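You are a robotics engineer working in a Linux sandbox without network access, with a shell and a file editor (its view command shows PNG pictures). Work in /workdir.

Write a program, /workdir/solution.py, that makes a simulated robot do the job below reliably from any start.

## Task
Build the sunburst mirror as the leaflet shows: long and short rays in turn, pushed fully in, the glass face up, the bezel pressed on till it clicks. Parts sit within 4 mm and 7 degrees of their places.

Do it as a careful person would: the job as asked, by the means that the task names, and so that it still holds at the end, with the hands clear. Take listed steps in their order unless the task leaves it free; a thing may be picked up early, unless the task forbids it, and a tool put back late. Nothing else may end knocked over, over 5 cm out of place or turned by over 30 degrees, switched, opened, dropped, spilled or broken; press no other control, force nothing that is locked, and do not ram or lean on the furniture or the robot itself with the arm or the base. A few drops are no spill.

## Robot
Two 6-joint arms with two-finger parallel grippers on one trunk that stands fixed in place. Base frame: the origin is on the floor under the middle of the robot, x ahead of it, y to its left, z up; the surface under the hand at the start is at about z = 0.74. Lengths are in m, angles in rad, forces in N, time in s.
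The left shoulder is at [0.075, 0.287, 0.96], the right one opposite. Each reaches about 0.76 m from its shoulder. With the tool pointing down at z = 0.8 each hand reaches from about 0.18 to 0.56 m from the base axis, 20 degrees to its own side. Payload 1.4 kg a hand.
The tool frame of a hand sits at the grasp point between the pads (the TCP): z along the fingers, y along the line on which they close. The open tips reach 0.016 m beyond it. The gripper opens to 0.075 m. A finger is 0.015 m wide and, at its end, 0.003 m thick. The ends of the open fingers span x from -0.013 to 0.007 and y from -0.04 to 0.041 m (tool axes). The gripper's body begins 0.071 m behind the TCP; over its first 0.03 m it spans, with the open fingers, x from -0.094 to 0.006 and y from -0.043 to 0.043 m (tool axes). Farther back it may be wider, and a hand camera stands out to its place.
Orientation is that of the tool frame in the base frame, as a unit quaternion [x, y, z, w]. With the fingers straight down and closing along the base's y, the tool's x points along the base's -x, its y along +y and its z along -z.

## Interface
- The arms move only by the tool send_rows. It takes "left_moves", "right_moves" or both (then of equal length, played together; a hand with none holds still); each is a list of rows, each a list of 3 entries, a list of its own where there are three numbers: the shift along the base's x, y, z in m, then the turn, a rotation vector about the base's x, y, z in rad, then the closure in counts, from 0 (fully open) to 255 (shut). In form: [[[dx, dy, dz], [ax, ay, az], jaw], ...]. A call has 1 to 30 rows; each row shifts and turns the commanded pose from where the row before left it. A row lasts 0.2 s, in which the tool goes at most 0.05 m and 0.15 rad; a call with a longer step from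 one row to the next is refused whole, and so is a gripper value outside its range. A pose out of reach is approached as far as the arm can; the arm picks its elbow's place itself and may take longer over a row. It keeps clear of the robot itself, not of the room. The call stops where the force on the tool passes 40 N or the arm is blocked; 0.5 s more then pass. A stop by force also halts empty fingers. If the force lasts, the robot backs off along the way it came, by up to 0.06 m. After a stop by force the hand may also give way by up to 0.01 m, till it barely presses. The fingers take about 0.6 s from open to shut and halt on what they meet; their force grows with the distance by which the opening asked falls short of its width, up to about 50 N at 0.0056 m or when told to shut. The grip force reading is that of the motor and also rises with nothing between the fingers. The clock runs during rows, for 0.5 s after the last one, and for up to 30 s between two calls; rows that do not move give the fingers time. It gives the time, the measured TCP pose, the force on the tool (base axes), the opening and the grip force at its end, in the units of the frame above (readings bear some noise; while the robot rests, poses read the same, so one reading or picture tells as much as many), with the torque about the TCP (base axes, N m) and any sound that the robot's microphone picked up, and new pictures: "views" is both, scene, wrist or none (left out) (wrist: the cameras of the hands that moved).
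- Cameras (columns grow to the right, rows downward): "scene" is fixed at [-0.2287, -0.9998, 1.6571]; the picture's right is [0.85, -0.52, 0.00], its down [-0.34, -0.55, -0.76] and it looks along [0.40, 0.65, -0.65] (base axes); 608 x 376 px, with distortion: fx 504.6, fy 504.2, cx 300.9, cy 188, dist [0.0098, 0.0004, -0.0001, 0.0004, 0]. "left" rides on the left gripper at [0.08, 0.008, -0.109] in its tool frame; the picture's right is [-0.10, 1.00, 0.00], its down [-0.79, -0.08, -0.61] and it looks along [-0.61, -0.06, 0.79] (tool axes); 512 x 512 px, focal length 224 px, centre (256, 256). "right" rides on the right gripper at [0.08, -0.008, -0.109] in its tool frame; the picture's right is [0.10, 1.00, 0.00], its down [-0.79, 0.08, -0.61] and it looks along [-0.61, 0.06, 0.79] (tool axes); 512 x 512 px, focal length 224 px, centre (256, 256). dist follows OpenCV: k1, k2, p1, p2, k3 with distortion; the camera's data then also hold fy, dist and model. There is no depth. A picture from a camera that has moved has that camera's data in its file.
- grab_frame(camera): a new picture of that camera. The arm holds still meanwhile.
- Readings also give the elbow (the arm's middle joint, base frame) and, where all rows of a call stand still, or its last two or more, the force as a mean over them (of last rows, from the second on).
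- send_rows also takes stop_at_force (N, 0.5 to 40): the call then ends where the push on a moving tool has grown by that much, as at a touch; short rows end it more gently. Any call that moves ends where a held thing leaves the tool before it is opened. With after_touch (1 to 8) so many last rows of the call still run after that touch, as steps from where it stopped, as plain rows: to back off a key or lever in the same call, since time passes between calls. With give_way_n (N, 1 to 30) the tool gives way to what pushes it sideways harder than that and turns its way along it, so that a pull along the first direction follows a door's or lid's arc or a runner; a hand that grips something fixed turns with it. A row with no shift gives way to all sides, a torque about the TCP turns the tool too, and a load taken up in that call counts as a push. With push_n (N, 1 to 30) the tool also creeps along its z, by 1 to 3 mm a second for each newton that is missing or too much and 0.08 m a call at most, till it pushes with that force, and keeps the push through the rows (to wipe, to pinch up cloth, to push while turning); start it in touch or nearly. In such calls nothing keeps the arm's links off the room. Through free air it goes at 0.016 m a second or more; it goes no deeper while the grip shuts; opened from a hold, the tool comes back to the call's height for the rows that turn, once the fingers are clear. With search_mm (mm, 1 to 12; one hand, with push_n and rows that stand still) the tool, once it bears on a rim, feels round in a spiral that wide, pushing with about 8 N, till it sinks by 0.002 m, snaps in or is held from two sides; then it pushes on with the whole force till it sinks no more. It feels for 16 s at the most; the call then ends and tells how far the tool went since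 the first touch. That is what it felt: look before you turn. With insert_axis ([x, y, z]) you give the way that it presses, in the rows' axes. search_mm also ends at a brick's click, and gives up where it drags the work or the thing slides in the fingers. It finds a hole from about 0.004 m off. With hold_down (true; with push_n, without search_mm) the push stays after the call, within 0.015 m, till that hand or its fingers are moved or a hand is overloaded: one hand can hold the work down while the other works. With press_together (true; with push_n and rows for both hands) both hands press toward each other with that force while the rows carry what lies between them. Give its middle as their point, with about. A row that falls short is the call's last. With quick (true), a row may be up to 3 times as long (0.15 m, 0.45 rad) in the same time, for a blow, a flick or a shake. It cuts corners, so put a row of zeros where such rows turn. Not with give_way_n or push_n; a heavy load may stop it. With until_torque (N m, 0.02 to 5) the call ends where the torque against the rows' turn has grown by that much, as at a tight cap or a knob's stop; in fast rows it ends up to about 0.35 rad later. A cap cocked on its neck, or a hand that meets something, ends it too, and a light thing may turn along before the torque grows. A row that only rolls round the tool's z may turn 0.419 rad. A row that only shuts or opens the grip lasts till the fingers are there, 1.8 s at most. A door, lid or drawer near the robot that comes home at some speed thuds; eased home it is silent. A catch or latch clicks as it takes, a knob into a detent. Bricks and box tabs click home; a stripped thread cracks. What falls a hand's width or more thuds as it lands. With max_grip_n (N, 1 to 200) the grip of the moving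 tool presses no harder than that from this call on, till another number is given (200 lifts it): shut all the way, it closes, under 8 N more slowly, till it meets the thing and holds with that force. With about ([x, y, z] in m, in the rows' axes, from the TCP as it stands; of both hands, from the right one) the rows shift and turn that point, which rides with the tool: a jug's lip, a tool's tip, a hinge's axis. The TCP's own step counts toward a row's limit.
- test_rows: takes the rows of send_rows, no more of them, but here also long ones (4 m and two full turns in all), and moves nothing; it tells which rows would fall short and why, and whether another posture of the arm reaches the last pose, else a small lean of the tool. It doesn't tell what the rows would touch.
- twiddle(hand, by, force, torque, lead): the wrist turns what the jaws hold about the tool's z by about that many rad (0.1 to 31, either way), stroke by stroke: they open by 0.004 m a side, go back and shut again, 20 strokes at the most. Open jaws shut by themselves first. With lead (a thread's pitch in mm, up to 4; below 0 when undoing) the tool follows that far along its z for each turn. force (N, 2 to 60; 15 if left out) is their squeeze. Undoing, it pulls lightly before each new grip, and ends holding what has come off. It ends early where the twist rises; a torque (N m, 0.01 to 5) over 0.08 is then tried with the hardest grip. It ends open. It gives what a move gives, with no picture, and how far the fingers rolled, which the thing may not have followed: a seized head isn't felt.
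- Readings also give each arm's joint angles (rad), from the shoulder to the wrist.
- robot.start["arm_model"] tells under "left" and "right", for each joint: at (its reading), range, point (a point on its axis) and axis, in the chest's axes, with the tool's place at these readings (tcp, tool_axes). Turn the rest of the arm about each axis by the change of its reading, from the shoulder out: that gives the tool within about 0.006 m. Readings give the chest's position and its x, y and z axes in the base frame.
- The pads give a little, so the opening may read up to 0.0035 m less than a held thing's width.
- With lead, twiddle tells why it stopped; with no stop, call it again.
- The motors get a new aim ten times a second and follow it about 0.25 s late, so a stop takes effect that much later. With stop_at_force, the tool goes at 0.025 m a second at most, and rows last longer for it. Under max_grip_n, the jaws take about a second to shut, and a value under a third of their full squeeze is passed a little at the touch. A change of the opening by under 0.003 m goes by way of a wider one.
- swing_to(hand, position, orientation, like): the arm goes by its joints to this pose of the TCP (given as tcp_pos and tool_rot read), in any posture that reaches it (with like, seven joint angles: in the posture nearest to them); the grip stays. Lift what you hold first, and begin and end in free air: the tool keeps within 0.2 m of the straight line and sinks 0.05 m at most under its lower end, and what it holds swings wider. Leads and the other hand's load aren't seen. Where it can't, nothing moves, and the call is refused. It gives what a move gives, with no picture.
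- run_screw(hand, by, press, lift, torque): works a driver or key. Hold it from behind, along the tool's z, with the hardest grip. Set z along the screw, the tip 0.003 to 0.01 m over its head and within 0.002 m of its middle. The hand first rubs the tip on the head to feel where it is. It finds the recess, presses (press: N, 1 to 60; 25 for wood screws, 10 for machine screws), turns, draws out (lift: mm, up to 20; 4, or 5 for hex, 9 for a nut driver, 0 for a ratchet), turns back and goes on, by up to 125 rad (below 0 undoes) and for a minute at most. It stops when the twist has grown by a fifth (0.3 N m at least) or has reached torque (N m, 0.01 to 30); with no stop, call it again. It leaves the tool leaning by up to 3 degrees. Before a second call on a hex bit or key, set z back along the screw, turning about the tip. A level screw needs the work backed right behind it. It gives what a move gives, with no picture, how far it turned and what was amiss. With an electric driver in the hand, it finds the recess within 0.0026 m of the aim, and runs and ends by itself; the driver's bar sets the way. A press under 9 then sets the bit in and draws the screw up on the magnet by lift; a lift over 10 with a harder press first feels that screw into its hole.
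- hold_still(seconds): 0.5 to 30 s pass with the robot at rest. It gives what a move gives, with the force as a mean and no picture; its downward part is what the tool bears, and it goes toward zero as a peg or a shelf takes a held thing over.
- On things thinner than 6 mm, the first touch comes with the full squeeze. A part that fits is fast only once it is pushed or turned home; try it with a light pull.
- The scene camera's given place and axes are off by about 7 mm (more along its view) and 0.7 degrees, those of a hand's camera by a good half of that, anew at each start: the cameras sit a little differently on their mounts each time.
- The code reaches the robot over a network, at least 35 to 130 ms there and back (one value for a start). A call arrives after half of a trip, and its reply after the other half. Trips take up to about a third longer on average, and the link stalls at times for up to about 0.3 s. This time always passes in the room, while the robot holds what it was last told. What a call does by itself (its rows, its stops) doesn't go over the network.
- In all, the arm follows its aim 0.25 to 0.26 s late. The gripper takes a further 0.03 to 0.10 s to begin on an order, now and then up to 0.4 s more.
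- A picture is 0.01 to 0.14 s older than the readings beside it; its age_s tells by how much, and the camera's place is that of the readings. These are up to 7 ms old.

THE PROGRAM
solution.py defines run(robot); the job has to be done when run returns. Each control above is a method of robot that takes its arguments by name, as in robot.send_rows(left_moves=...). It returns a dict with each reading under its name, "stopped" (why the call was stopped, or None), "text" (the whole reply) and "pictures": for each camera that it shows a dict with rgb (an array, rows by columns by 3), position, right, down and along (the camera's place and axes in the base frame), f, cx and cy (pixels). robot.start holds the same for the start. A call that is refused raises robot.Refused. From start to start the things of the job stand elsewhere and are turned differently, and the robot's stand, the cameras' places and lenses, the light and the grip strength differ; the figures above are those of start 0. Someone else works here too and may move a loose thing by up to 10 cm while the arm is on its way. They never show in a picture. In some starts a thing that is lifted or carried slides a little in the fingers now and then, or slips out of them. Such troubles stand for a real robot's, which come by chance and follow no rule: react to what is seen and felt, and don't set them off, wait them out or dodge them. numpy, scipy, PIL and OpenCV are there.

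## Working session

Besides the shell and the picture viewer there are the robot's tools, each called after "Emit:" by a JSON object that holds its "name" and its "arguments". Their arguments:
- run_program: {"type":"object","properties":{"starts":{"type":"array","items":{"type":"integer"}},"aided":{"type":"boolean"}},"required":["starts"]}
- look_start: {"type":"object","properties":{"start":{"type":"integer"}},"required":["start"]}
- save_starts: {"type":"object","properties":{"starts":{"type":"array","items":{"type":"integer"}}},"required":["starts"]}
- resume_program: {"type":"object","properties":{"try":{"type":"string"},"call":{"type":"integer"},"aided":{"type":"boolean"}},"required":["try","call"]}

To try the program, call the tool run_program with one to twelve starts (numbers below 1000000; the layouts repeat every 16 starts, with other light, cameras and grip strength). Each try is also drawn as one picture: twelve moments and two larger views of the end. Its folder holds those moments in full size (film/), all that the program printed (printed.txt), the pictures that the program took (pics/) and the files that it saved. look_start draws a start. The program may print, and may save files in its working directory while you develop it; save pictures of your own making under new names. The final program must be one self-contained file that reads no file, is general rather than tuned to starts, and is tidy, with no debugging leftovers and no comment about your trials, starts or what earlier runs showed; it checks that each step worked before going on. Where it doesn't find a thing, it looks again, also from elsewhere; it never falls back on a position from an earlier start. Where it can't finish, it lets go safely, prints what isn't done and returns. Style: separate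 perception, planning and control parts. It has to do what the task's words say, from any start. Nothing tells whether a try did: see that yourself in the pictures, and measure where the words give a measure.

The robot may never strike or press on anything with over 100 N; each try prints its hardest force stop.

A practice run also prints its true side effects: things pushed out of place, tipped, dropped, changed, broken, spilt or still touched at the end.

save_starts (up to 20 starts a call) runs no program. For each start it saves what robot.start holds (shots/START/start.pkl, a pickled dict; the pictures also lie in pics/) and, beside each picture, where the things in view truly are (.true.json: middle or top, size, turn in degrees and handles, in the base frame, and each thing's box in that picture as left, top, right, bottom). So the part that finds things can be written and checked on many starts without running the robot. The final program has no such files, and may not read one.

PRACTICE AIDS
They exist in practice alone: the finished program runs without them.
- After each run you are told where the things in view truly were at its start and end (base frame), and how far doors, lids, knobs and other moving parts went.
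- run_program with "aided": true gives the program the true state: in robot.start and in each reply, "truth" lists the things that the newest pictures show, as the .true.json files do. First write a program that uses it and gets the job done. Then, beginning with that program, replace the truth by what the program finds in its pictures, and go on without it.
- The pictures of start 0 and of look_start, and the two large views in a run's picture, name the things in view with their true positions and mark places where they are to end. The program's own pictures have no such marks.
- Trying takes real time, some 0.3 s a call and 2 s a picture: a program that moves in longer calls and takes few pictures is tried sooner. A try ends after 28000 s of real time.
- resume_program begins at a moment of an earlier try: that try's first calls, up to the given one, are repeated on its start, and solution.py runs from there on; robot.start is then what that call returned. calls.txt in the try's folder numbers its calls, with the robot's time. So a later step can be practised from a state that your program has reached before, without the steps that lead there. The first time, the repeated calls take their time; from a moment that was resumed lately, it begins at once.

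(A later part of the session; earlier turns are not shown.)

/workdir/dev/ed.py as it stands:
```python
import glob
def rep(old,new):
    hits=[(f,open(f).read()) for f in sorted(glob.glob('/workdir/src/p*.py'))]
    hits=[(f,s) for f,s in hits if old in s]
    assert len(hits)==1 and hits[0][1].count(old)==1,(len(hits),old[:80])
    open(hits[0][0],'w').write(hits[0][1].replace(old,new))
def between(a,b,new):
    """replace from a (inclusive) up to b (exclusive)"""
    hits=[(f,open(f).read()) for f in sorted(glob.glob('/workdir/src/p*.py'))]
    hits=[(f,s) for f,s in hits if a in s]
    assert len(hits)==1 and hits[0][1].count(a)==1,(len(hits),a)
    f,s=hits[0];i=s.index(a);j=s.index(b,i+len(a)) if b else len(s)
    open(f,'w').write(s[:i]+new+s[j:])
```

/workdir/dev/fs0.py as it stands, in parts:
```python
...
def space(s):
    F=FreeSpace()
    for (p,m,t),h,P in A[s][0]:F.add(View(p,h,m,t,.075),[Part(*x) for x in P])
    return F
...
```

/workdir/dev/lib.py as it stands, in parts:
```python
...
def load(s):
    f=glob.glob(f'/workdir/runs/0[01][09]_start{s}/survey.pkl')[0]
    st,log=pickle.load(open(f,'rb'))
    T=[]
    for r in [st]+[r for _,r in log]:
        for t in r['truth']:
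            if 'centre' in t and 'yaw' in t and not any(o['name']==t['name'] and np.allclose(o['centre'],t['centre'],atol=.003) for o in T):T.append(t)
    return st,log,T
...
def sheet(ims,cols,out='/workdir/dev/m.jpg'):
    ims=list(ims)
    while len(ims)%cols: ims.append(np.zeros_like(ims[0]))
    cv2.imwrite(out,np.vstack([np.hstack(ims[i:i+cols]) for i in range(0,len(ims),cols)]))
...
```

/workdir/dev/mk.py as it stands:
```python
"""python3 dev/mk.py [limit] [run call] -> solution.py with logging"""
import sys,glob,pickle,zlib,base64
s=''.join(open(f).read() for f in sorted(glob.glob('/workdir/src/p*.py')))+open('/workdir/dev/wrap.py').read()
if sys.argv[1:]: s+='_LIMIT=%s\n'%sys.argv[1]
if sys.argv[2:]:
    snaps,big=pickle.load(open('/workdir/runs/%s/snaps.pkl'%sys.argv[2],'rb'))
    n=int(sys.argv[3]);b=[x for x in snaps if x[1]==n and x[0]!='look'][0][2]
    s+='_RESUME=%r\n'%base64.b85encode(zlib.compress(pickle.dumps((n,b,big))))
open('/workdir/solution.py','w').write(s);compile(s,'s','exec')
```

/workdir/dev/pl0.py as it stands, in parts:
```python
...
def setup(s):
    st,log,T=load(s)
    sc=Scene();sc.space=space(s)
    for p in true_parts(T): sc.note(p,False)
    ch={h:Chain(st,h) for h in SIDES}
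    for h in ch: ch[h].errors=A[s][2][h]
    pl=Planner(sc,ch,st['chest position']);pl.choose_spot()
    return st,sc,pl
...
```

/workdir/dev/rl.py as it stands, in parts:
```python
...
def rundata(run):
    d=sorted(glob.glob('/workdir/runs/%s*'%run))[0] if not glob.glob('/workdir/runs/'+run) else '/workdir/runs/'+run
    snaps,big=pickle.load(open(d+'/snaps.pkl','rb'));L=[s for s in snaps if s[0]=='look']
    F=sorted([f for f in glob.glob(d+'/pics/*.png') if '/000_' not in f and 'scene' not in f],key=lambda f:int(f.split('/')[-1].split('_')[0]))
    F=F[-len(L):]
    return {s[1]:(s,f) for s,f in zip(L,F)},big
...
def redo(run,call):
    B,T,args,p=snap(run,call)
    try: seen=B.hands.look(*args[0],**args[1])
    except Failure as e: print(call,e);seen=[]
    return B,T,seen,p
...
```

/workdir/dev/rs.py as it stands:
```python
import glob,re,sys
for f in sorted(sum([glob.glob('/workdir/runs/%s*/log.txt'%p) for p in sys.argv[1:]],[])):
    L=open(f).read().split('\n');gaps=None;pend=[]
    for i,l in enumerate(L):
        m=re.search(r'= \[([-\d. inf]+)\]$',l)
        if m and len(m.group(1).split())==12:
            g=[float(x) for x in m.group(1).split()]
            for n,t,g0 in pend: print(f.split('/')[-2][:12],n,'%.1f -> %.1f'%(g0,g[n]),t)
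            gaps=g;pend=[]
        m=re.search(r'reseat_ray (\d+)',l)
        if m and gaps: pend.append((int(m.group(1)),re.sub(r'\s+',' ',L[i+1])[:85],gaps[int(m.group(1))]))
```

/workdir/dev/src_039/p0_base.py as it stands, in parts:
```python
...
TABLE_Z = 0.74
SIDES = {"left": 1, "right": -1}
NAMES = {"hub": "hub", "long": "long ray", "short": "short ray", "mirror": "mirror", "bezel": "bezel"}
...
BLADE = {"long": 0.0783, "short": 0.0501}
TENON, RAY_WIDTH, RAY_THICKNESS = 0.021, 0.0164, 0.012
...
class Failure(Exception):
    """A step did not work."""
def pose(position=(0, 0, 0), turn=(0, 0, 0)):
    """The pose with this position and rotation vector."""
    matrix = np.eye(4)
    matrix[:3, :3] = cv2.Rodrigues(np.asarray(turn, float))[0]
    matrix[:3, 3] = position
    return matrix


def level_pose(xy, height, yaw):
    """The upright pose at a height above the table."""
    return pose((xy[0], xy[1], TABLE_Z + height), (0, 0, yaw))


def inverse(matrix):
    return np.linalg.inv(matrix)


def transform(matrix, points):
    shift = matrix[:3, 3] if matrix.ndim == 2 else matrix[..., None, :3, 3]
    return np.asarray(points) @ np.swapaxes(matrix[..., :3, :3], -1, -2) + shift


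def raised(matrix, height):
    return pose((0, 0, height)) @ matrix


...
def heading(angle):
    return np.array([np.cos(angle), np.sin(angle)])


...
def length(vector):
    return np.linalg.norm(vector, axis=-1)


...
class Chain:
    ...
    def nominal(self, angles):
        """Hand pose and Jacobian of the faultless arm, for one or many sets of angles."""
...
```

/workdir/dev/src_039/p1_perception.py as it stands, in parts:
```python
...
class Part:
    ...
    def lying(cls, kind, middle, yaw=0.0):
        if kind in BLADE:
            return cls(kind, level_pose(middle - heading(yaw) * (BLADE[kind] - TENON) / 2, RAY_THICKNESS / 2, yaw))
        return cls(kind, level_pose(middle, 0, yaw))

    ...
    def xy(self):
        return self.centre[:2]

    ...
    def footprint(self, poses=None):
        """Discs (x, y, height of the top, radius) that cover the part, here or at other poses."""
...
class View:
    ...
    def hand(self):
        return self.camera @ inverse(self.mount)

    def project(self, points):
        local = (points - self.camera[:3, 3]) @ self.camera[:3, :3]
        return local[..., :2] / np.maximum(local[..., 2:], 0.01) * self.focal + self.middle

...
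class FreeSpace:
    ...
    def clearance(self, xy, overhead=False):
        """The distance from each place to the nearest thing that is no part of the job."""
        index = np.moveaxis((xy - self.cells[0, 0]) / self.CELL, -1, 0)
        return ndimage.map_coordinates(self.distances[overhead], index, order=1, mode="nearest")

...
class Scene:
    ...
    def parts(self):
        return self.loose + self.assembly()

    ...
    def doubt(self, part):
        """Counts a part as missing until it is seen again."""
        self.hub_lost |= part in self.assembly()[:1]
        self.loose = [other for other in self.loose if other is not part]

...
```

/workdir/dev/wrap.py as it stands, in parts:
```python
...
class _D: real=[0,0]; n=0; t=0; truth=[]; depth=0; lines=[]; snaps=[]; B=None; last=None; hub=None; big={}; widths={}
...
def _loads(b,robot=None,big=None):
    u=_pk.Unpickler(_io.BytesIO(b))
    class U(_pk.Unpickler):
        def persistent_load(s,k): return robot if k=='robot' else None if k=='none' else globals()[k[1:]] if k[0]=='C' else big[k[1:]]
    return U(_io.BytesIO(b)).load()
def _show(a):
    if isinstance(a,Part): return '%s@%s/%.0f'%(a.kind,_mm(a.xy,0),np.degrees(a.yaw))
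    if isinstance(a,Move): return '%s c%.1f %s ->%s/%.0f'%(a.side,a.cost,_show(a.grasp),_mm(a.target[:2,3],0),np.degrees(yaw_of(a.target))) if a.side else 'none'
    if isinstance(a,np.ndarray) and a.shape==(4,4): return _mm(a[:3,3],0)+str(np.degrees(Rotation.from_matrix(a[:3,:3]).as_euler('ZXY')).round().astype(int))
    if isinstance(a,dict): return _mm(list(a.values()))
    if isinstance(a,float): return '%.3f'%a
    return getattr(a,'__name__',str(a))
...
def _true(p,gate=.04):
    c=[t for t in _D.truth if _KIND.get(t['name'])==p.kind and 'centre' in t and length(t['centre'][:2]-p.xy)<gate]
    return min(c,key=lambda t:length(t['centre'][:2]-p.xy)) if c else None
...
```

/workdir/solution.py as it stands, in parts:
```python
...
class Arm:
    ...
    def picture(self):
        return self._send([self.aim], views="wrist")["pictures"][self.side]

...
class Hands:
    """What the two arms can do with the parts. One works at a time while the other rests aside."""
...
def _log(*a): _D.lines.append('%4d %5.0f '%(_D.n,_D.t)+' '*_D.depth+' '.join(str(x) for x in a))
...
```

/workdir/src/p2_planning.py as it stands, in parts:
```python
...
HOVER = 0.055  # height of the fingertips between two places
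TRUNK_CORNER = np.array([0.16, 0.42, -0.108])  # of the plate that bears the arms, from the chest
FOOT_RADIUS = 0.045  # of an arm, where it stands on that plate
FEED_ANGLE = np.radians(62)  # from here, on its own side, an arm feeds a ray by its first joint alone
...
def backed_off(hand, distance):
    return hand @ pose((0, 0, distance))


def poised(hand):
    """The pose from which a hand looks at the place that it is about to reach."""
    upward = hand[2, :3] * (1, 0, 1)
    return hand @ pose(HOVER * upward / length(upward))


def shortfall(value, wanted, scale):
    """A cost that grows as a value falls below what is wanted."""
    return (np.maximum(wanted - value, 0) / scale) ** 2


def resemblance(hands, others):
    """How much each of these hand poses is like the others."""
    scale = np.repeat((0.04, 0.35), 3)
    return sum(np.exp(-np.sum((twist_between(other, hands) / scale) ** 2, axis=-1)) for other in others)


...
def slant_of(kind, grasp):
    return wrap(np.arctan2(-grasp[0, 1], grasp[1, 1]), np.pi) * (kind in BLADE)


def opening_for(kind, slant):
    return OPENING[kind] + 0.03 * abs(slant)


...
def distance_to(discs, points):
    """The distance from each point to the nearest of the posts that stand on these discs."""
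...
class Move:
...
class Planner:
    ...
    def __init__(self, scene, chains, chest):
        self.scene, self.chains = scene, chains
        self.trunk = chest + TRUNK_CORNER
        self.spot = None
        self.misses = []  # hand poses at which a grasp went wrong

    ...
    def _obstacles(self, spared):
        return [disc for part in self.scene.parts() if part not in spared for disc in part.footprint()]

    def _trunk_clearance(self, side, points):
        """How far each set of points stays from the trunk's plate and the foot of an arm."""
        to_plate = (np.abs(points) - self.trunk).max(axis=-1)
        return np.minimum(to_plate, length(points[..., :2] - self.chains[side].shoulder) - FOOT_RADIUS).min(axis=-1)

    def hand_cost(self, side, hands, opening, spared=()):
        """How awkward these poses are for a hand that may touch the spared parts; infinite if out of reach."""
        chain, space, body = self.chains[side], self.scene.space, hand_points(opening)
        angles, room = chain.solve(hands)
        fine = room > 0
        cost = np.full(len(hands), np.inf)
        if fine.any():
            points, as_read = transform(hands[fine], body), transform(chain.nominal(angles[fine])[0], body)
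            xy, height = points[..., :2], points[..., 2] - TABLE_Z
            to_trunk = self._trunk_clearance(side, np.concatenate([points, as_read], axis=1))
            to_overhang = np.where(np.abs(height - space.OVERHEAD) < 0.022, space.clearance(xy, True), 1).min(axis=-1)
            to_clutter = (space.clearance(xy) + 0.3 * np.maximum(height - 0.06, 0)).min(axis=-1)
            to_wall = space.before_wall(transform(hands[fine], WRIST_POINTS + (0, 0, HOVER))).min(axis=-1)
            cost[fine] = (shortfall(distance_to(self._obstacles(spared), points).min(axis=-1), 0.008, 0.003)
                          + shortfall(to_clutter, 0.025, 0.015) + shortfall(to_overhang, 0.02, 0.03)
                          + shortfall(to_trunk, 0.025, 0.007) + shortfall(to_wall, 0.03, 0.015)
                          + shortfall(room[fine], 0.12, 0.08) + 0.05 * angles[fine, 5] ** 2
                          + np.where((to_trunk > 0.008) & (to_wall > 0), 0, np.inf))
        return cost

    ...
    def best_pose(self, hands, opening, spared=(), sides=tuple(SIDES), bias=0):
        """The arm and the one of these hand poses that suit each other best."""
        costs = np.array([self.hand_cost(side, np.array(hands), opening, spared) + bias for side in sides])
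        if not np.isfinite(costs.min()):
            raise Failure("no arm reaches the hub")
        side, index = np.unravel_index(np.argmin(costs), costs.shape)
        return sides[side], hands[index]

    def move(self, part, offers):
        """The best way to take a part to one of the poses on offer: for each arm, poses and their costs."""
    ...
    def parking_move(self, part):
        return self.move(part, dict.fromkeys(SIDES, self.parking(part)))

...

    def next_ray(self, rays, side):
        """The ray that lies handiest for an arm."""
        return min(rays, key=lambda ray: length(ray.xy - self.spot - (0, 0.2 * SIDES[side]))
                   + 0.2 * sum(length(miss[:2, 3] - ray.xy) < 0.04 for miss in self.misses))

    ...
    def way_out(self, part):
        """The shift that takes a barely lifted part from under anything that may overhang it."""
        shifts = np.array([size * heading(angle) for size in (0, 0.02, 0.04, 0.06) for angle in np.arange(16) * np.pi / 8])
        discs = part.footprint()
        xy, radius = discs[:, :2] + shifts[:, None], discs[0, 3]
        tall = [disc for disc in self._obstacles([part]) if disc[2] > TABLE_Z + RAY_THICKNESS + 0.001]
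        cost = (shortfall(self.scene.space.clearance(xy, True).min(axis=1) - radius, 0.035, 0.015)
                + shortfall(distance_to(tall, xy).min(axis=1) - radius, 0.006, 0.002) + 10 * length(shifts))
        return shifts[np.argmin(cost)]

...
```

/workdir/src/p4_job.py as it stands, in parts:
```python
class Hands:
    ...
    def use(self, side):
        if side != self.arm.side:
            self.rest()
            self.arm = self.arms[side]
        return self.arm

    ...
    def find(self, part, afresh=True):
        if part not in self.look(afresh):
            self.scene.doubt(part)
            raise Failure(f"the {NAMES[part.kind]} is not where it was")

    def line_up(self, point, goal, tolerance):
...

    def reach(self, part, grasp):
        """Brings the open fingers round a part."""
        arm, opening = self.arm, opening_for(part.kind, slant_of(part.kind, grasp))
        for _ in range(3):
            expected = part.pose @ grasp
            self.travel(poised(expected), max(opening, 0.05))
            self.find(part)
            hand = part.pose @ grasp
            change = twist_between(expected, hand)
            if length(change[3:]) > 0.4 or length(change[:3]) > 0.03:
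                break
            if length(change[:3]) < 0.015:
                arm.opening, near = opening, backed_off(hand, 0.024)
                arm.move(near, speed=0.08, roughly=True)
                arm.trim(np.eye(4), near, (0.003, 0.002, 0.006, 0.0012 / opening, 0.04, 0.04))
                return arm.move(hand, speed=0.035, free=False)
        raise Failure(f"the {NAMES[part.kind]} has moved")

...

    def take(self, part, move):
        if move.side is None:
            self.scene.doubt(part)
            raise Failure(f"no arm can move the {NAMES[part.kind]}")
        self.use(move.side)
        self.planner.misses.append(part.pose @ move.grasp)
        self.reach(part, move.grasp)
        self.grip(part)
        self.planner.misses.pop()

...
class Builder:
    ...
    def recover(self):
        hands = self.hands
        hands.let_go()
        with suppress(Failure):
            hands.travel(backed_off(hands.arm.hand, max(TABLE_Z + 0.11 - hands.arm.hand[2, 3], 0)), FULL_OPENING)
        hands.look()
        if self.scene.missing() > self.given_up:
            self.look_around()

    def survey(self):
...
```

```bash
cd /workdir; W=170 dev/l 040 121:0:70 | head -60; dev/f 040 6 | cut -c1-300; python3 dev/rs.py 040 | awk '{print $3,$5}' | tr '\n' ';'
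```

```text
== 121
0 survey
26 study_hub
28 look l z87.7 off(-5.5 0.4 0.4) w75.0 n0 hubmove[-1.9 0.9]/0.0
30 look l z93.8 off(-5.0 0.3 0.4) w75.0 n1 hubmove[-0.7 -1.2]/0.0
30 fit_rays
30 fit_ray long
30 park short@[397 -187]/-27
30 take short@[397 -187]/-27 right c0.6 [18 0 -3][ 0 0 -24] ->[406 -205]/18
30 rest
33 look r z56.6 off(1.2 -0.0 -0.2) w50.0 n3 hubmove[5.7 0.0]/0.3
34 trim x0 [-0.9 1.6 0.4] [0.1 -0.2 0.3]
36 carry_over [406 -205 746][18 0 0]
39 look r z53.3 off(0.9 -0.1 -0.5) w16.0 n1 hubmove[0.2 1.0]/-0.8 sup0.93 slid[-0.3 3.6 -0.2]
39 set_down [406 -205 746][18 0 0]
42 park long@[254 150]/-4
42 take long@[254 150]/-4 left c0.7 [18 0 -3][ 0 0 24] ->[271 202]/-4
42 rest
46 look l z62.5 off(-0.7 0.1 -0.1) w50.0 n4
47 trim x0 [1.6 -0.2 1.2] [-0.5 -0.4 0.2]
49 carry_over [271 202 746][-4 0 0]
52 look l z52.5 off(-0.8 -0.0 0.0) w16.0 n2 hubmove[-7.1 -1.0]/1.0 sup0.99 slid[-2.3 1.0 0.2]
52 set_down [271 202 746][-4 0 0]
55 park long@[185 -23]/-75
55 take long@[185 -23]/-75 right c11.6 [38 0 -2][ 40 -20 24] ->[312 -347]/15
55 rest
59 look r z55.5 off(0.0 0.0 -0.1) w51.0 n1 PARTS16
59 FAILURE the long ray is not where it was w=51.0
59 let_go
61 look r z106.0 off(0.0 -0.0 -0.0) w74.9 n2
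61 park long@[156 23]/-79
61 take long@[156 23]/-79 none
61 FAILURE no arm can move the long ray w=74.9
61 let_go
63 look r z110.2 off(-0.3 -0.0 -0.0) w74.9 n2
63 park long@[155 23]/-79
63 take long@[155 23]/-79 none
63 FAILURE no arm can move the long ray w=74.9
63 let_go
65 look r z110.5 off(0.0 0.0 -0.0) w74.9 n2
65 park long@[155 23]/-79
65 take long@[155 23]/-79 none
65 FAILURE no arm can move the long ray w=74.9
65 let_go
67 look r z110.6 off(0.1 -0.0 -0.0) w74.9 n2
67 park long@[155 23]/-79
67 take long@[155 23]/-79 none
67 FAILURE no arm can move the long ray w=74.9
67 let_go
69 look r z110.4 off(-0.1 0.0 -0.0) w74.9 n2
69 park long@[155 23]/-79
69 take long@[155 23]/-79 none
69 FAILURE no arm can move the long ray w=74.9
69 let_go
== 040_start112 enter 12 miss 0 reseat 0 around 0
639 HEARD snap
== 040_start113 enter 12 miss 0 reseat 4 around 0
607 mirror gone w=74.9|689 HEARD snap
== 040_start114 enter 12 miss 0 reseat 2 around 1
101 hub gone w=16.0|759 HEARD snap
== 040_start115 enter 12 miss 0 reseat 1 around 0
664 HEARD snap
== 040_start116 enter 12 miss 0 reseat 0 around 0
63 long ray is not in the fingers w=6.7|130 long ray gone w=50.0|624 HEARD snap
== 040_start117 enter 12 miss 0 reseat 3 around 0
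666 HEARD snap
== 040_start118 enter 12 miss 0 reseat 5 around 0
62 long ray is not in the fingers w=0.0|724 HEARD snap
== 040_start119 enter 12 miss 0 reseat 5 around 0
690 HEARD snap
== 040_start120 enter 12 miss 0 reseat 2 around 0
659 HEARD snap
== 040_start121 enter 0 miss 0 reseat 0 around 0
59 long ray gone w=51.0|61 no arm can move the long ray w=74.9|63 no arm can move the long ray w=74.9|65 no arm can move the long ray w=74.9|67 no arm can move the long ray w=74.9|69 no arm can move the long ray w=74.9
== 040_start122 enter 12 miss 0 reseat 3 around 0
662 HEARD snap
== 040_start123 enter 13 miss 1 reseat 1 around 0
35 long ray is not in the fingers w=0.0|599 mirror gone w=74.8|682 HEARD snap
2.6 0.1;4.0 -0.6;2.1 -0.7;2.2 -0.3;1.7 0.8;1.8 -0.6;1.6 0.2;2.0 -0.1;2.5 -0.4;1.8 1.0;3.0 -0.2;2.6 3.4;4.8 0.6;1.6 -0.3;3.4 0.4;2.1 0.9;1.6 0.5;1.9 -2.3;1.7 -0.0;2.1 0.2;2.7 -1.2;3.9 0.7;2.2 -0.2;2.5 0.7;1.8 0.2;1.8 -0.0;
```

View /workdir/runs/040_start121/film.png

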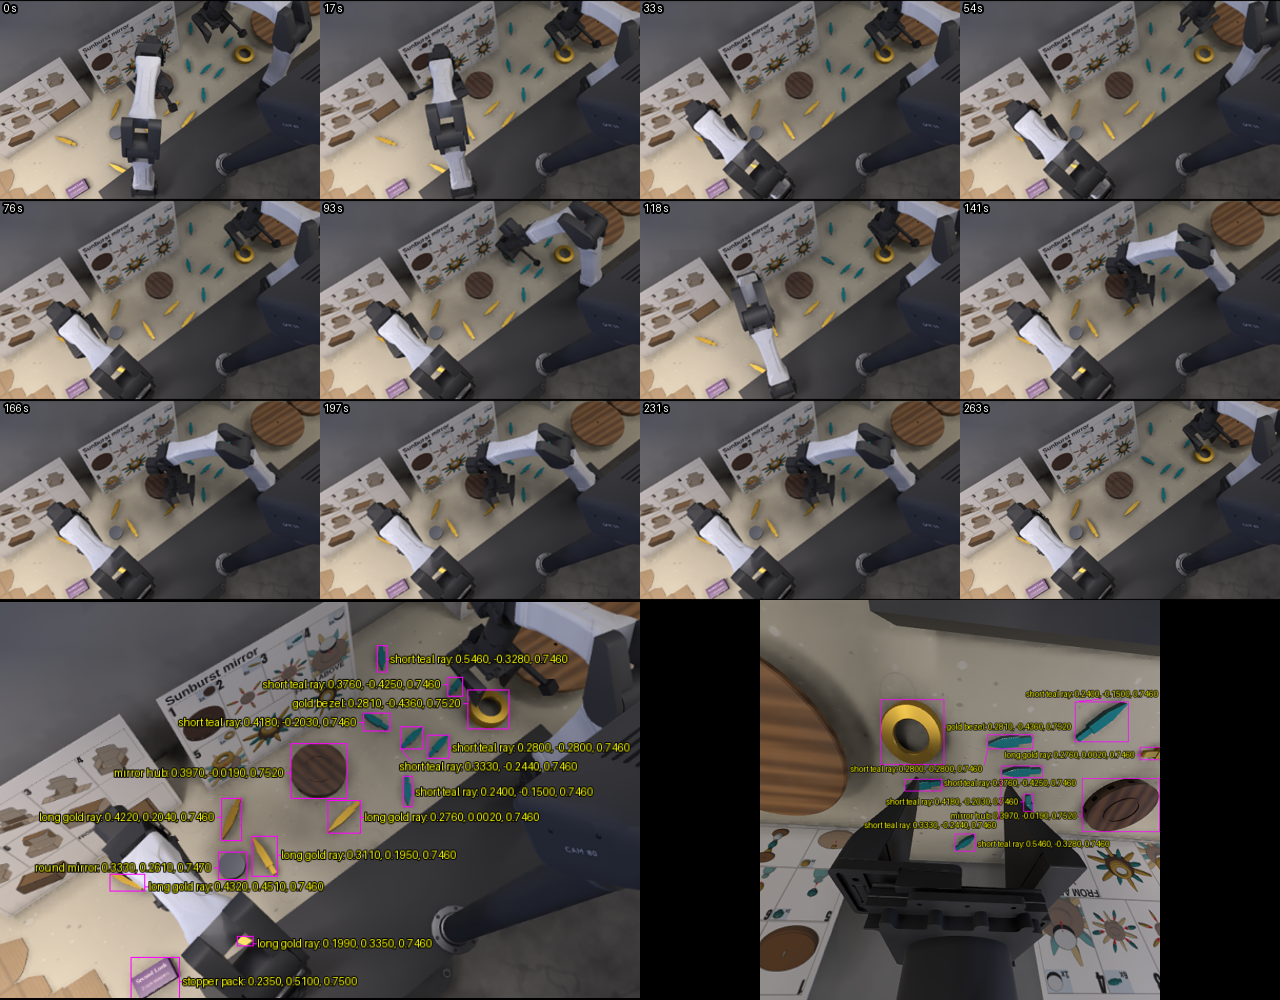

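```bash
cd /workdir/dev; cat pl0.py; python3 rl.py 040_start121 3 1 0,0,512,330 59 61 14 22 24 20 2>&1 | tail -1; python3 - <<'E'
from rl import *
print(sorted(rundata('040_start121')[0])[:24])
E
```

```text
from fs0 import *
def setup(s):
    st,log,T=load(s)
    sc=Scene();sc.space=space(s)
    for p in true_parts(T): sc.note(p,False)
    ch={h:Chain(st,h) for h in SIDES}
    for h in ch: ch[h].errors=A[s][2][h]
    pl=Planner(sc,ch,st['chest position']);pl.choose_spot()
    return st,sc,pl
def desc(pl,p,m):
    e=np.degrees(Rotation.from_matrix(m.grasp[:3,:3]).as_euler('ZXY')).round()
    return '%s%s%.1f'%(m.side[0].upper(),p.kind[0],m.cost)+('(r%d,p%d)'%tuple(e[1:]) if abs(e[1:]).max()>13 else '')
if __name__!="__main__": sys.argv=["",]; range16=[]
else: range16=range(16)
ims=[]
for s in (map(int,sys.argv[1:]) if sys.argv[1:] else range16):
    st,sc,pl=setup(s);t=time.time();out=[]
    im=pic(s,sc.space)
    try:
        while pl.in_the_way():
            p=pl.in_the_way()[0];pk=pl.parking(p);m=pl.move(p,dict.fromkeys(SIDES,pk));out.append(desc(pl,p,m));p.pose=m.target
            for d in p.footprint():cv2.circle(im,px(d),int(d[3]*280),(255,0,0))
            if len(out)>20:break
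        out.append('|');side='right'
        for kind in ['long']*6+['short']*6:
            ray=min([p for p in sc.loose if p.kind==kind],key=lambda r:length(r.xy-pl.spot-(0,.2*SIDES[side])))
            m=pl.feeding_move(ray,side)
            if m.cost>1.5 and m.cost>=1+pl.parking_move(ray).cost: m=pl.parking_move(ray);out.append("PARK"+desc(pl,ray,m));ray.pose=m.target
            side=pl.feeding_move(ray,side).side
            n,turn=pl.next_socket(kind,side)
            while abs(turn)>.15 or length(sc.hub.xy-pl.spot)>.014:
                tg=level_pose(pl.spot,0,sc.hub.yaw+np.clip(turn,-1.7,1.7));m=pl.move(sc.hub,{h:([tg],[h!=side]) for h in SIDES})
                if not sc.fitted: out.append(desc(pl,sc.hub,m))
                sc.place_hub(tg);n,turn=pl.next_socket(kind,side)
            m=pl.move(ray,{side:([lane(sc.socket(n))],[0])});out.append(desc(pl,ray,m));ray.pose=sc.socket(n);sc.attach(ray,n)
        for kind in ('mirror','bezel'):
            p=[p for p in sc.loose if p.kind==kind][0]
            seats=[level_pose(sc.hub.xy,HUB_TOP,p.yaw+t_) for t_ in np.arange(-3,3,.5)]
            m=pl.move(p,dict.fromkeys(SIDES,(seats,np.zeros(len(seats)))));out.append(desc(pl,p,m)+str(pl.way_out(p)));p.pose=m.target;sc.attach(p,kind)
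    except Failure as e: out.append('FAIL '+str(e))
    cv2.circle(im,px(pl.spot),int(.15*280),(255,0,255));ims.append(im)
    print(s,pl.spot,'front %.3f'%sc.space.front,'%.0fs'%(time.time()-t),' '.join(out))
if ims: sheet(ims,4)
TypeError: 'NoneType' object is not subscriptable
[4, 6, 8, 10, 12, 14, 16, 18, 20, 22, 24, 26, 28, 30, 33, 39, 46, 52, 59, 61, 63, 65, 67, 69]
```

```bash
cd /workdir/dev; python3 rl.py 040_start121 3 1 0,0,512,330 59 61 4r 16r 8r 20r 2>&1 | tail -1
```

```text
(no output)
```

View /workdir/dev/m.jpg

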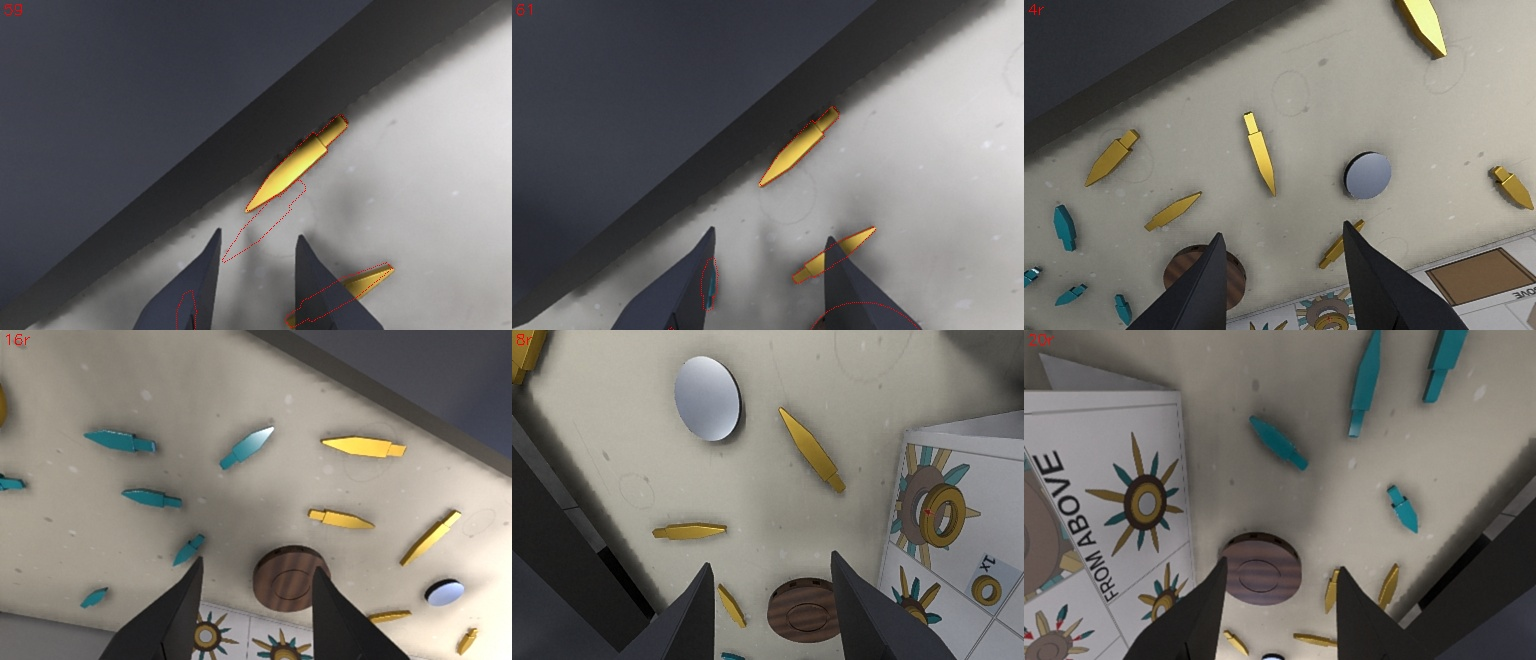

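```bash
cd /workdir/dev; cat > tp.py <<'E'
from rl import *
ims=[]
for n in (59,61):
    B,T,seen,p=redo('040_start121',n);v=B.hands.view;print(v.camera[:3,3],B.hands.arm.chain.errors[9:])
    im=np.clip(p['rgb'][...,::-1]*3.,0,255).astype(np.uint8)[:330].copy()
    for z,c in ((.74,(0,255,0)),(.80,(255,0,0)),(.82,(0,255,255)),(.84,(255,0,255)),(.852,(0,0,255))):
        for y in np.arange(-.2,.3,.01): cv2.circle(im,tuple(int(a) for a in v.project(np.array([.15,y,z]))),1,c)
    ims.append(cv2.resize(im,None,fx=1.5,fy=1.5))
sheet(ims,2)
E
python3 tp.py
```

```text
[0.2  0.03 0.94] [-0.01 -0.    0.  ]
[0.23 0.03 0.99] [-0.01 -0.    0.  ]
```

View /workdir/dev/m.jpg

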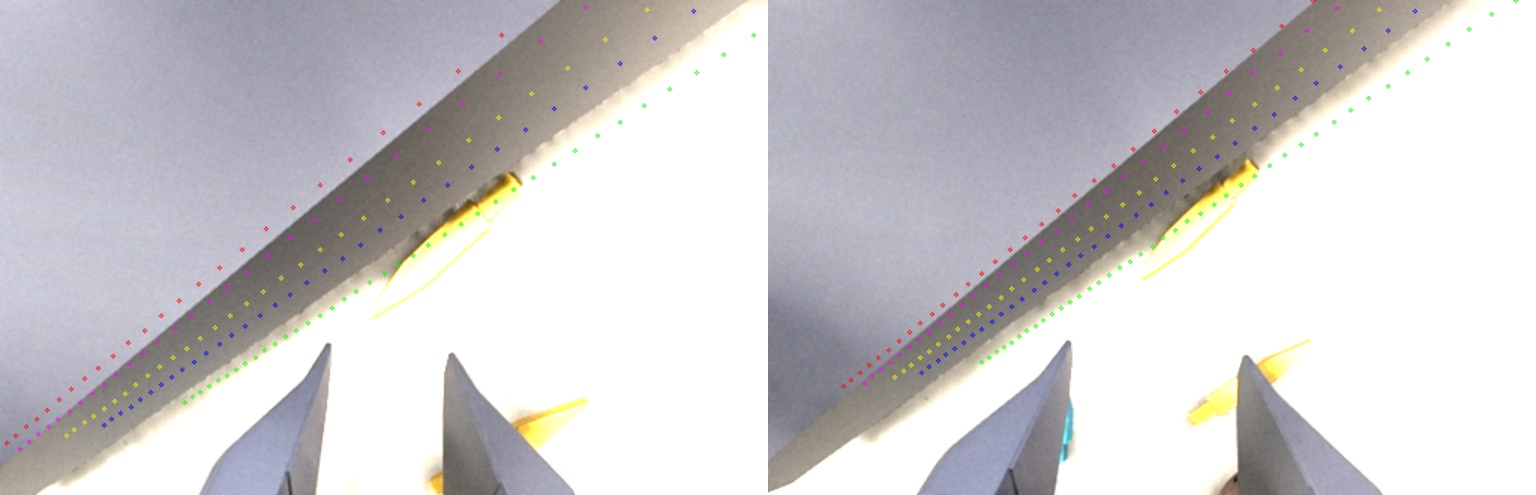

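```bash
cd /workdir/dev; cat > tp2.py <<'E'
from rl import *
ims=[]
for s in (0,9,25,3):
    st=pickle.load(open('/workdir/shots/%d/start.pkl'%s,'rb'));p=st['pictures']['scene']
    R=np.transpose([p['right'],p['down'],p['along']]);im=cv2.resize((255*(p['rgb'][...,::-1]/255.)**.55).astype(np.uint8),None,fx=1.3,fy=1.3,interpolation=cv2.INTER_CUBIC)
    for z,c in ((.80,(255,0,0)),(.852,(0,0,255))):
        for x,y in [(.16,.42),(.16,-.42),(.05,.42),(.05,-.42),(.16,0)]:
            l=(np.array([x,y,z])-p['position'])@R;u=(l[:2]/l[2]*p['f']+[p['cx'],p['cy']])*1.3;cv2.circle(im,tuple(int(a) for a in u),2,c)
    ims.append(im)
sheet(ims,2)
E
python3 tp2.py
```

```text
(no output)
```

View /workdir/dev/m.jpg

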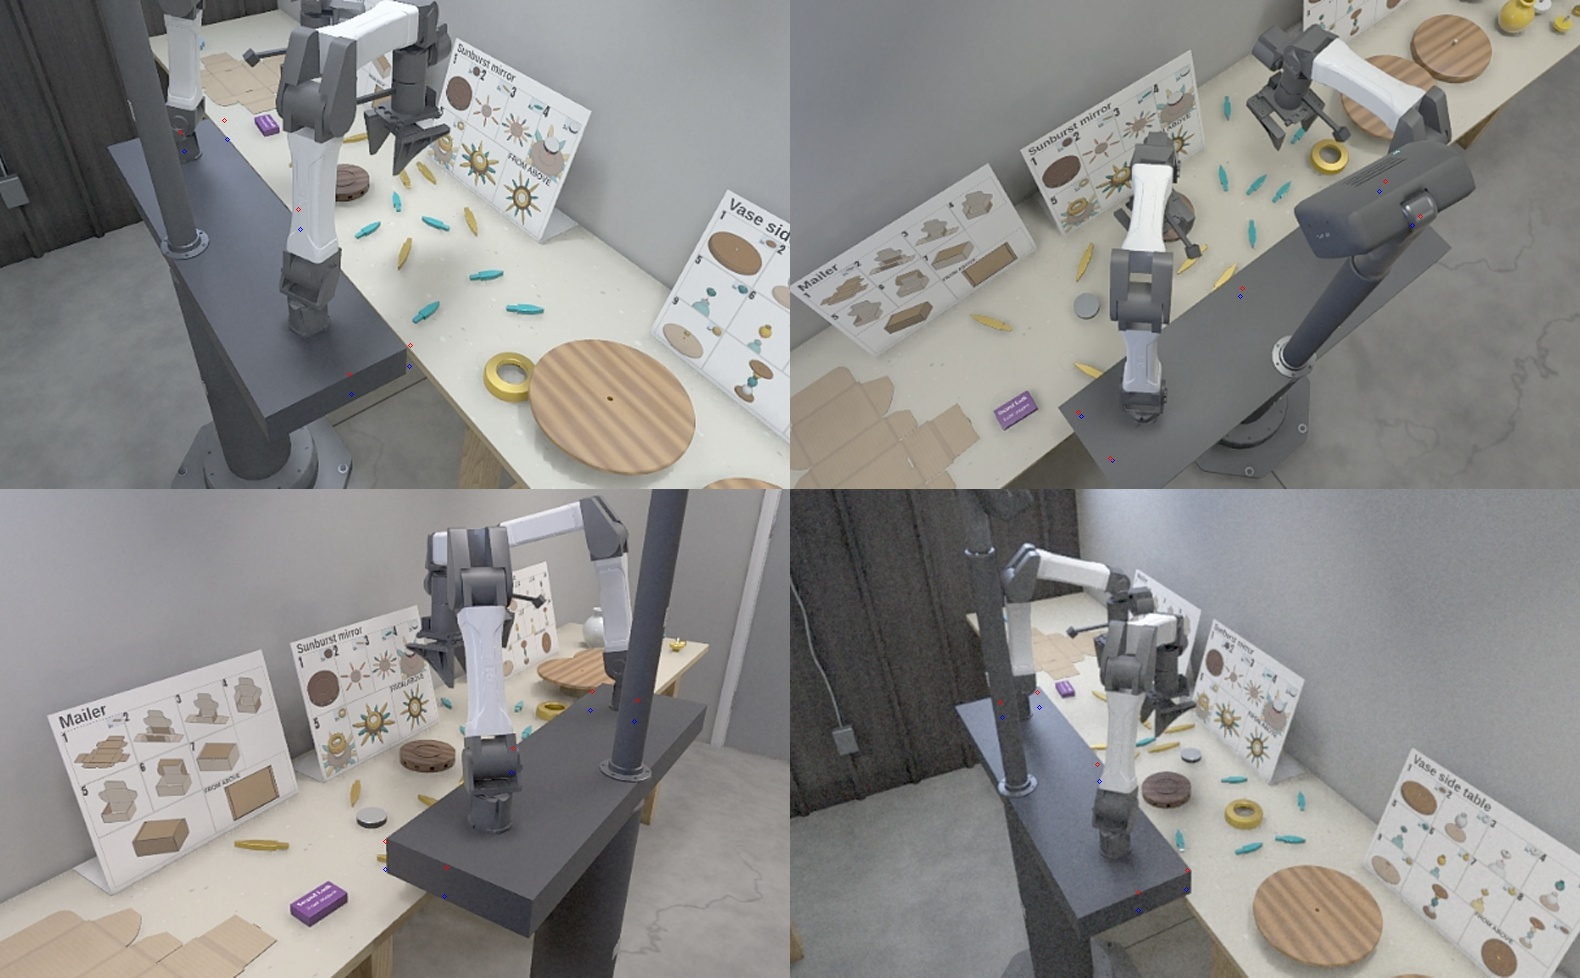

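```bash
cd /workdir/dev; cat > mc.py <<'E'
import sys;LAY=list(map(int,sys.argv[1:]))
from pl0 import *
for s in LAY:
    rng=np.random.default_rng(s);st,sc,pl=setup(s);n=0;bad=[]
    for p in sc.parts():
        p0=p.pose
        for k in range(6):
            for t in range(30):
                p.pose=pose((*rng.uniform(.04,.1)*heading(rng.uniform(0,7)),0))@p0;d=p.footprint()
                if (distance_to(pl._obstacles([p]),d[:,:2])-d[:,3]).min()>.01 and (sc.space.clearance(d[:,:2])-d[:,3]).min()>0 and p.xy[0]>.14: break
            else: continue
            n+=1
            if p.kind=='hub': m=pl.move(p,{h:([level_pose(pl.spot,0,p.yaw)],[0]) for h in SIDES})
            else: m=pl.move(p,{h:([Part.lying(p.kind,np.array([.36,.2*g]),p.yaw+a).pose for a in (0,1,-1)],[0,0,0]) for h,g in SIDES.items()}) if 0 else pl.parking_move(p)
            if m.cost>12: bad.append('%s(%d,%d)/%d:%.0f'%(p.kind,*p.xy*1e3,np.degrees(p.yaw),m.cost))
        p.pose=p0
    print(s,n,sum('inf' in b for b in bad),*bad,flush=True)
E
(OMP_NUM_THREADS=1 python3 mc.py 0 1 2 3 4 5 6 7 > mc0.txt &  OMP_NUM_THREADS=1 python3 mc.py 8 9 10 11 12 13 14 15 > mc1.txt; wait); cat mc0.txt mc1.txt
```

```text
0 90 0 long(586,46)/-98:13
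1 90 3 long(173,273)/87:inf long(165,72)/97:inf long(149,132)/97:inf
2 90 0 short(603,123)/-92:15
3 89 0
4 90 0
5 90 0
6 90 6 short(141,-146)/-97:inf short(183,-174)/-97:inf short(163,-207)/-97:inf short(183,-153)/-97:inf short(185,-97)/-97:inf short(163,-27)/13:inf
7 88 0
8 90 0
9 90 3 long(153,-90)/-76:inf long(151,-91)/-76:inf long(144,385)/26:inf
10 90 0 short(635,-12)/84:26
11 90 0
12 90 2 short(719,-206)/85:inf short(725,-178)/85:inf mirror(615,480)/-150:16
13 90 0
14 90 1 long(162,388)/-107:inf
15 90 0 long(581,38)/-113:13
```

```bash
cd /workdir/dev; cat > e2.py <<'E'
from ed import *
rep("""TRUNK_CORNER = np.array([0.16, 0.42, -0.108])  # of the plate that bears the arms, from the chest
""","""PLATE_SIZE, PLATE_DROP = np.array([0.32, 0.84, 0.064]), 0.14  # of the plate that bears the arms, below the chest
""")
rep("""        self.trunk = chest + TRUNK_CORNER
""","""        self.plate = np.subtract(chest, (0, 0, PLATE_DROP))
""")
rep("(np.abs(points) - self.trunk).max(axis=-1)","(np.abs(points - self.plate) - PLATE_SIZE / 2).max(axis=-1)")
E
python3 e2.py; cat > nf.py <<'E'
from rl import *
import rl
B,T,seen,p=redo('040_start121',63);P=B.planner;S=B.scene;P.plate=np.array([0,0,.82])
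ray=min(S.loose,key=lambda p:p.xy[0]);print(_show(ray),[c.errors for c in P.chains.values()])
S.loose=[q for q in S.loose if q is ray or q.xy[0]>.3]
for sl in ((0,.35,-.35,.7,-.7),(0,.35,-.35,.7,-.7,1,-1)):
  rl.SLANTS=sl
  for y,yaw in ((.02,-79),(.02,-90),(-.15,-97),(.27,87),(.39,-107),(0,13),(0,167)):
    out=[]
    for x in (.14,.15,.16,.17,.18,.19,.2):
        ray.pose=Part.lying('long',np.array([x,y]),np.radians(yaw)).pose;out.append('%.0f'%P.parking_move(ray).cost)
    print(y,yaw,*out)
E
python3 nf.py
```

```text
long@[155 23]/-79 [array([-0.  ,  0.01,  0.  ,  0.09,  0.03,  0.  ,  0.  ,  0.  ,  0.  ,  0.01,  0.  ,  0.  ]), array([ 0.01,  0.  , -0.01, -0.04, -0.02,  0.  ,  0.01, -0.01,  0.  , -0.01, -0.  ,  0.  ])]
0.02 -79 inf inf inf inf 9 6 5
0.02 -90 inf inf inf inf inf 7 5
-0.15 -97 inf inf inf inf 8 5 4
0.27 87 inf inf inf inf 10 6 4
0.39 -107 inf inf inf 16 9 8 5
0 13 inf inf 5 4 4 2 2
0 167 inf 5 4 4 2 2 2
0.02 -79 inf inf inf 10 6 6 5
0.02 -90 inf inf inf inf 9 6 5
-0.15 -97 inf inf inf inf 6 5 4
0.27 87 inf inf inf inf 10 6 4
0.39 -107 inf inf inf 16 9 6 5
0 13 inf inf 5 4 4 2 2
0 167 inf 5 4 4 2 2 2
```

```bash
cd /workdir/dev; cat > bs.py <<'E'
from rl import *
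for d in sorted(glob.glob('/workdir/runs/03[89]*')):
    snaps,big=pickle.load(open(d+'/snaps.pkl','rb'));big=_loads(big);E={'left':[],'right':[]};N={'left':[],'right':[]}
    for s in [s for s in snaps if s[0]=='look'][14::2]:
        B=_loads(s[2],None,big);a=B.hands.arm
        if a.held and a.held.kind in BLADE and s[3]:
            _D.truth=s[3];t=_true(a.held)
            if t: e=a.held.xy[0]-t['centre'][0];E[a.side].append(e);N[a.side].append(e+a.chain.nominal(a.angles)[0][0,3]-a.hand[0,3])
    print(d[-12:],*['%s shift%5.1f cal%5.1f nom%5.1f'%(h[0],B.hands.arms[h].chain.errors[9]*1e3,np.median(E[h])*1e3,np.median(N[h])*1e3) for h in E])
E
python3 bs.py 2>/dev/null
```

```text
/038_start80 l shift  2.4 cal-12.3 nom -0.6 r shift -2.4 cal-12.8 nom -2.6
/038_start84 l shift  5.4 cal  nan nom  nan r shift -5.4 cal  nan nom  nan
/038_start85 l shift  5.4 cal -2.1 nom -0.5 r shift -5.4 cal -1.5 nom -0.7
/038_start86 l shift -1.2 cal -3.1 nom -1.2 r shift  1.2 cal -3.9 nom -3.1
/038_start88 l shift  5.5 cal -1.5 nom -0.4 r shift -5.5 cal  2.6 nom -0.4
/038_start89 l shift 15.4 cal -6.8 nom -0.9 r shift-15.4 cal -2.8 nom  0.1
/038_start90 l shift  5.8 cal -2.8 nom -2.1 r shift -5.8 cal -2.1 nom -1.9
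/038_start91 l shift  2.6 cal  8.3 nom -0.7 r shift -2.6 cal  9.4 nom -1.8
/038_start92 l shift  1.4 cal -0.4 nom  1.3 r shift -1.4 cal  0.1 nom -0.9
/038_start93 l shift -4.2 cal  5.6 nom -0.9 r shift  4.2 cal  2.6 nom -2.9
/038_start94 l shift -4.4 cal-10.3 nom -0.8 r shift  4.4 cal -7.7 nom  2.3
/038_start95 l shift  4.2 cal -8.8 nom -3.7 r shift -4.2 cal-11.7 nom  0.0
039_start100 l shift  6.0 cal-11.7 nom -1.3 r shift -6.0 cal -8.6 nom  0.6
039_start103 l shift -4.1 cal -7.1 nom  1.3 r shift  4.1 cal -8.0 nom  0.6
039_start104 l shift  4.7 cal -0.8 nom -0.5 r shift -4.7 cal  2.3 nom -0.1
039_start107 l shift  3.3 cal  9.5 nom -1.0 r shift -3.3 cal  9.5 nom -1.7
039_start110 l shift -4.5 cal-10.2 nom -0.8 r shift  4.5 cal -8.6 nom  2.2
039_start111 l shift  3.7 cal-10.0 nom -3.8 r shift -3.7 cal-11.1 nom  0.2
/039_start96 l shift  2.8 cal-14.2 nom -1.4 r shift -2.8 cal-14.2 nom -2.5
/039_start97 l shift  0.1 cal -3.1 nom -0.6 r shift -0.1 cal -5.0 nom -0.8
/039_start98 l shift -5.9 cal -5.5 nom  0.9 r shift  5.9 cal -6.6 nom -1.1
/039_start99 l shift -4.6 cal -9.0 nom -0.5 r shift  4.6 cal -8.4 nom -3.0
```

```bash
cd /workdir/dev; cat > e3.py <<'E'
from ed import *
rep("""            points, as_read = transform(hands[fine], body), transform(chain.nominal(angles[fine])[0], body)
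            xy, height = points[..., :2], points[..., 2] - TABLE_Z
            to_trunk = self._trunk_clearance(side, np.concatenate([points, as_read], axis=1))
""","""            points, as_read = transform(hands[fine], body), chain.nominal(angles[fine])[0]
            xy, height = points[..., :2], points[..., 2] - TABLE_Z
            # The readings tell better than the pictures where the fingertips are from the trunk.
            to_trunk = np.minimum(self._trunk_clearance(side, points + (as_read - hands[fine])[:, None, :3, 3]),
                                  self._trunk_clearance(side, transform(as_read, body)))
""")
between("def poised(hand):","def shortfall(",'''def poised(hand):
    """The pose from which a hand looks at the place that it is about to reach: above it, unless the plate is."""
    upward = hand[2, :3] * (hand[0, 3] > PLATE_SIZE[0] / 2 + 0.06, 0, 1)
    return hand @ pose(HOVER * upward / length(upward))


''')
rep("""                + shortfall(distance_to(tall, xy).min(axis=1) - radius, 0.006, 0.002) + 10 * length(shifts))""",
"""                + shortfall(xy[..., 0].min(axis=1) - radius - PLATE_SIZE[0] / 2, 0.02, 0.008)
                + shortfall(distance_to(tall, xy).min(axis=1) - radius, 0.006, 0.002) + 10 * length(shifts))""")
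rep("for size in (0, 0.02, 0.04, 0.06) for angle","for size in np.linspace(0, 0.08, 5) for angle")
rep("""    def next_ray(self, rays, side):""",'''    def dragging_move(self, ray):
        """The best way to set the lower corner of the shut fingertips on a ray and draw it towards the work."""
        hands = np.array([pose(transform(ray.pose, (share * BLADE[ray.kind], 0, RAY_THICKNESS / 2)), (0, 0, yaw))
                          @ pose(turn=(0, pitch, 0)) @ pose((-0.006 * np.sign(pitch), 0, 0)) for share, yaw, pitch
                          in product((0.1, 0.4, 0.7), np.linspace(-1.2, 1.2, 13), (-0.75, -0.55, -0.3, 0.3, 0.55))])
        side, hand = self.best_pose(hands, 0, [ray], bias=resemblance(hands, self.misses))
        inward = (self.spot - ray.xy) * (1, 0.2)
        return Move(side, inverse(ray.pose) @ hand, pose((*0.06 * inward / length(inward), 0)) @ ray.pose, 0)

    def next_ray(self, rays, side):''')
rep('raise Failure("no arm reaches the hub")','raise Failure("no arm reaches the place")')
rep("""    def reach(self, part, grasp):
        \"\"\"Brings the open fingers round a part.\"\"\"
        arm, opening = self.arm, opening_for(part.kind, slant_of(part.kind, grasp))
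""","""    def reach(self, part, grasp, shut=False):
        \"\"\"Brings the open fingers round a part, or the shut ones on to it.\"\"\"
        arm, opening = self.arm, opening_for(part.kind, 0 if shut else slant_of(part.kind, grasp))
""")
rep("arm.opening, near = opening, backed_off(hand, 0.024)","arm.opening, near = 0.003 if shut else opening, backed_off(hand, 0.024)")
rep("""            self.scene.doubt(part)
            raise Failure(f"no arm can move the {NAMES[part.kind]}")
""","""            with suppress(Failure):
                if part.kind in BLADE and part in self.scene.loose:
                    self.drag(part)
            self.scene.doubt(part)
            raise Failure(f"no arm can grip the {NAMES[part.kind]}")
""")
rep("""    def take(self, part, move):""",'''    def drag(self, ray):
        """Draws a ray that cannot be gripped where it lies along the table with the fingertips."""
        move = self.planner.dragging_move(ray)
        arm, shift = self.use(move.side), move.target @ inverse(ray.pose)
        self.planner.misses.append(ray.pose @ move.grasp)
        self.reach(ray, move.grasp, shut=True)
        arm.move(raised(arm.hand, -0.002), shift @ raised(arm.hand, -0.002), speed=0.04, force=(0, 0, -3), free=False, roughly=True)

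    def take(self, part, move):''')
E
python3 e3.py; cat >> nf.py <<'E'
for x,y,yaw in ((.155,.023,-79),(.15,.023,-79),(.155,-.2,-97),(.165,.27,87),(.72,-.2,85),(.76,-.2,85)):
    ray.pose=Part.lying('long',np.array([x,y]),np.radians(yaw)).pose
    try: m=P.dragging_move(ray);print(x,y,m.side,_show(ray.pose@m.grasp),P.hand_cost(m.side,(ray.pose@m.grasp)[None],0,[ray]))
    except Failure as e: print(x,y,e)
E
sed -i 's/for sl in ((0,.35,-.35,.7,-.7),(0,.35,-.35,.7,-.7,1,-1)):/for sl in ((0,.35,-.35,.7,-.7),):/' nf.py; python3 nf.py
```

```text
long@[155 23]/-79 [array([-0.  ,  0.01,  0.  ,  0.09,  0.03,  0.  ,  0.  ,  0.  ,  0.  ,  0.01,  0.  ,  0.  ]), array([ 0.01,  0.  , -0.01, -0.04, -0.02,  0.  ,  0.01, -0.01,  0.  , -0.01, -0.  ,  0.  ])]
0.02 -79 inf inf inf 9 6 4 4
0.02 -90 inf inf inf 10 7 4 4
-0.15 -97 inf inf inf 10 5 4 3
0.27 87 inf inf inf inf 8 6 4
0.39 -107 inf inf 21 16 9 8 5
0 13 inf 5 3 3 2 2 2
0 167 5 4 3 3 2 2 2
0.155 0.023 right [155 -3 755][ 0  0 32] [3.07]
0.15 0.023 right [150 -3 755][ 0  0 32] [5.64]
0.155 -0.2 no arm reaches the place
0.165 0.27 left [159 248 755][11  0 32] [4.32]
0.72 -0.2 no arm reaches the place
0.76 -0.2 no arm reaches the place
```

```bash
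cd /workdir; python3 dev/mk.py 105; cat >> solution.py <<'E'
def _force_drags():
    take=Hands.take; seen=[0]
    def take2(self,part,move):
        if part.kind in BLADE and part in self.scene.loose and self.scene.space.back>0.55:
            seen[0]+=1; move=Move(None,None,None,np.inf) if seen[0]%3 else move
        return take(self,part,move)
    Hands.take=take2
    drag=Hands.drag
    def drag2(self,ray):
        def tr():
            t=_true(ray,.09); return t and (np.round(t['centre'],3),t['yaw'],t['tilt'])
        r=self.reach
        def r2(*a,**k): r(*a,**k); _log('BEFORE',tr(),_show(self.arm.hand))
        Hands.reach,keep=(lambda s,*a,**k:r2(*a,**k)),Hands.reach
        try: drag(self,ray)
        finally: Hands.reach=keep
        h=self.arm.hand; self.arm.picture(); _log('AFTER',tr(),_show(h),self.arm.reply[self.arm.side+'_contact_force'])
    Hands.drag=drag2
_force_drags()
E
```

```text
(no output)
```

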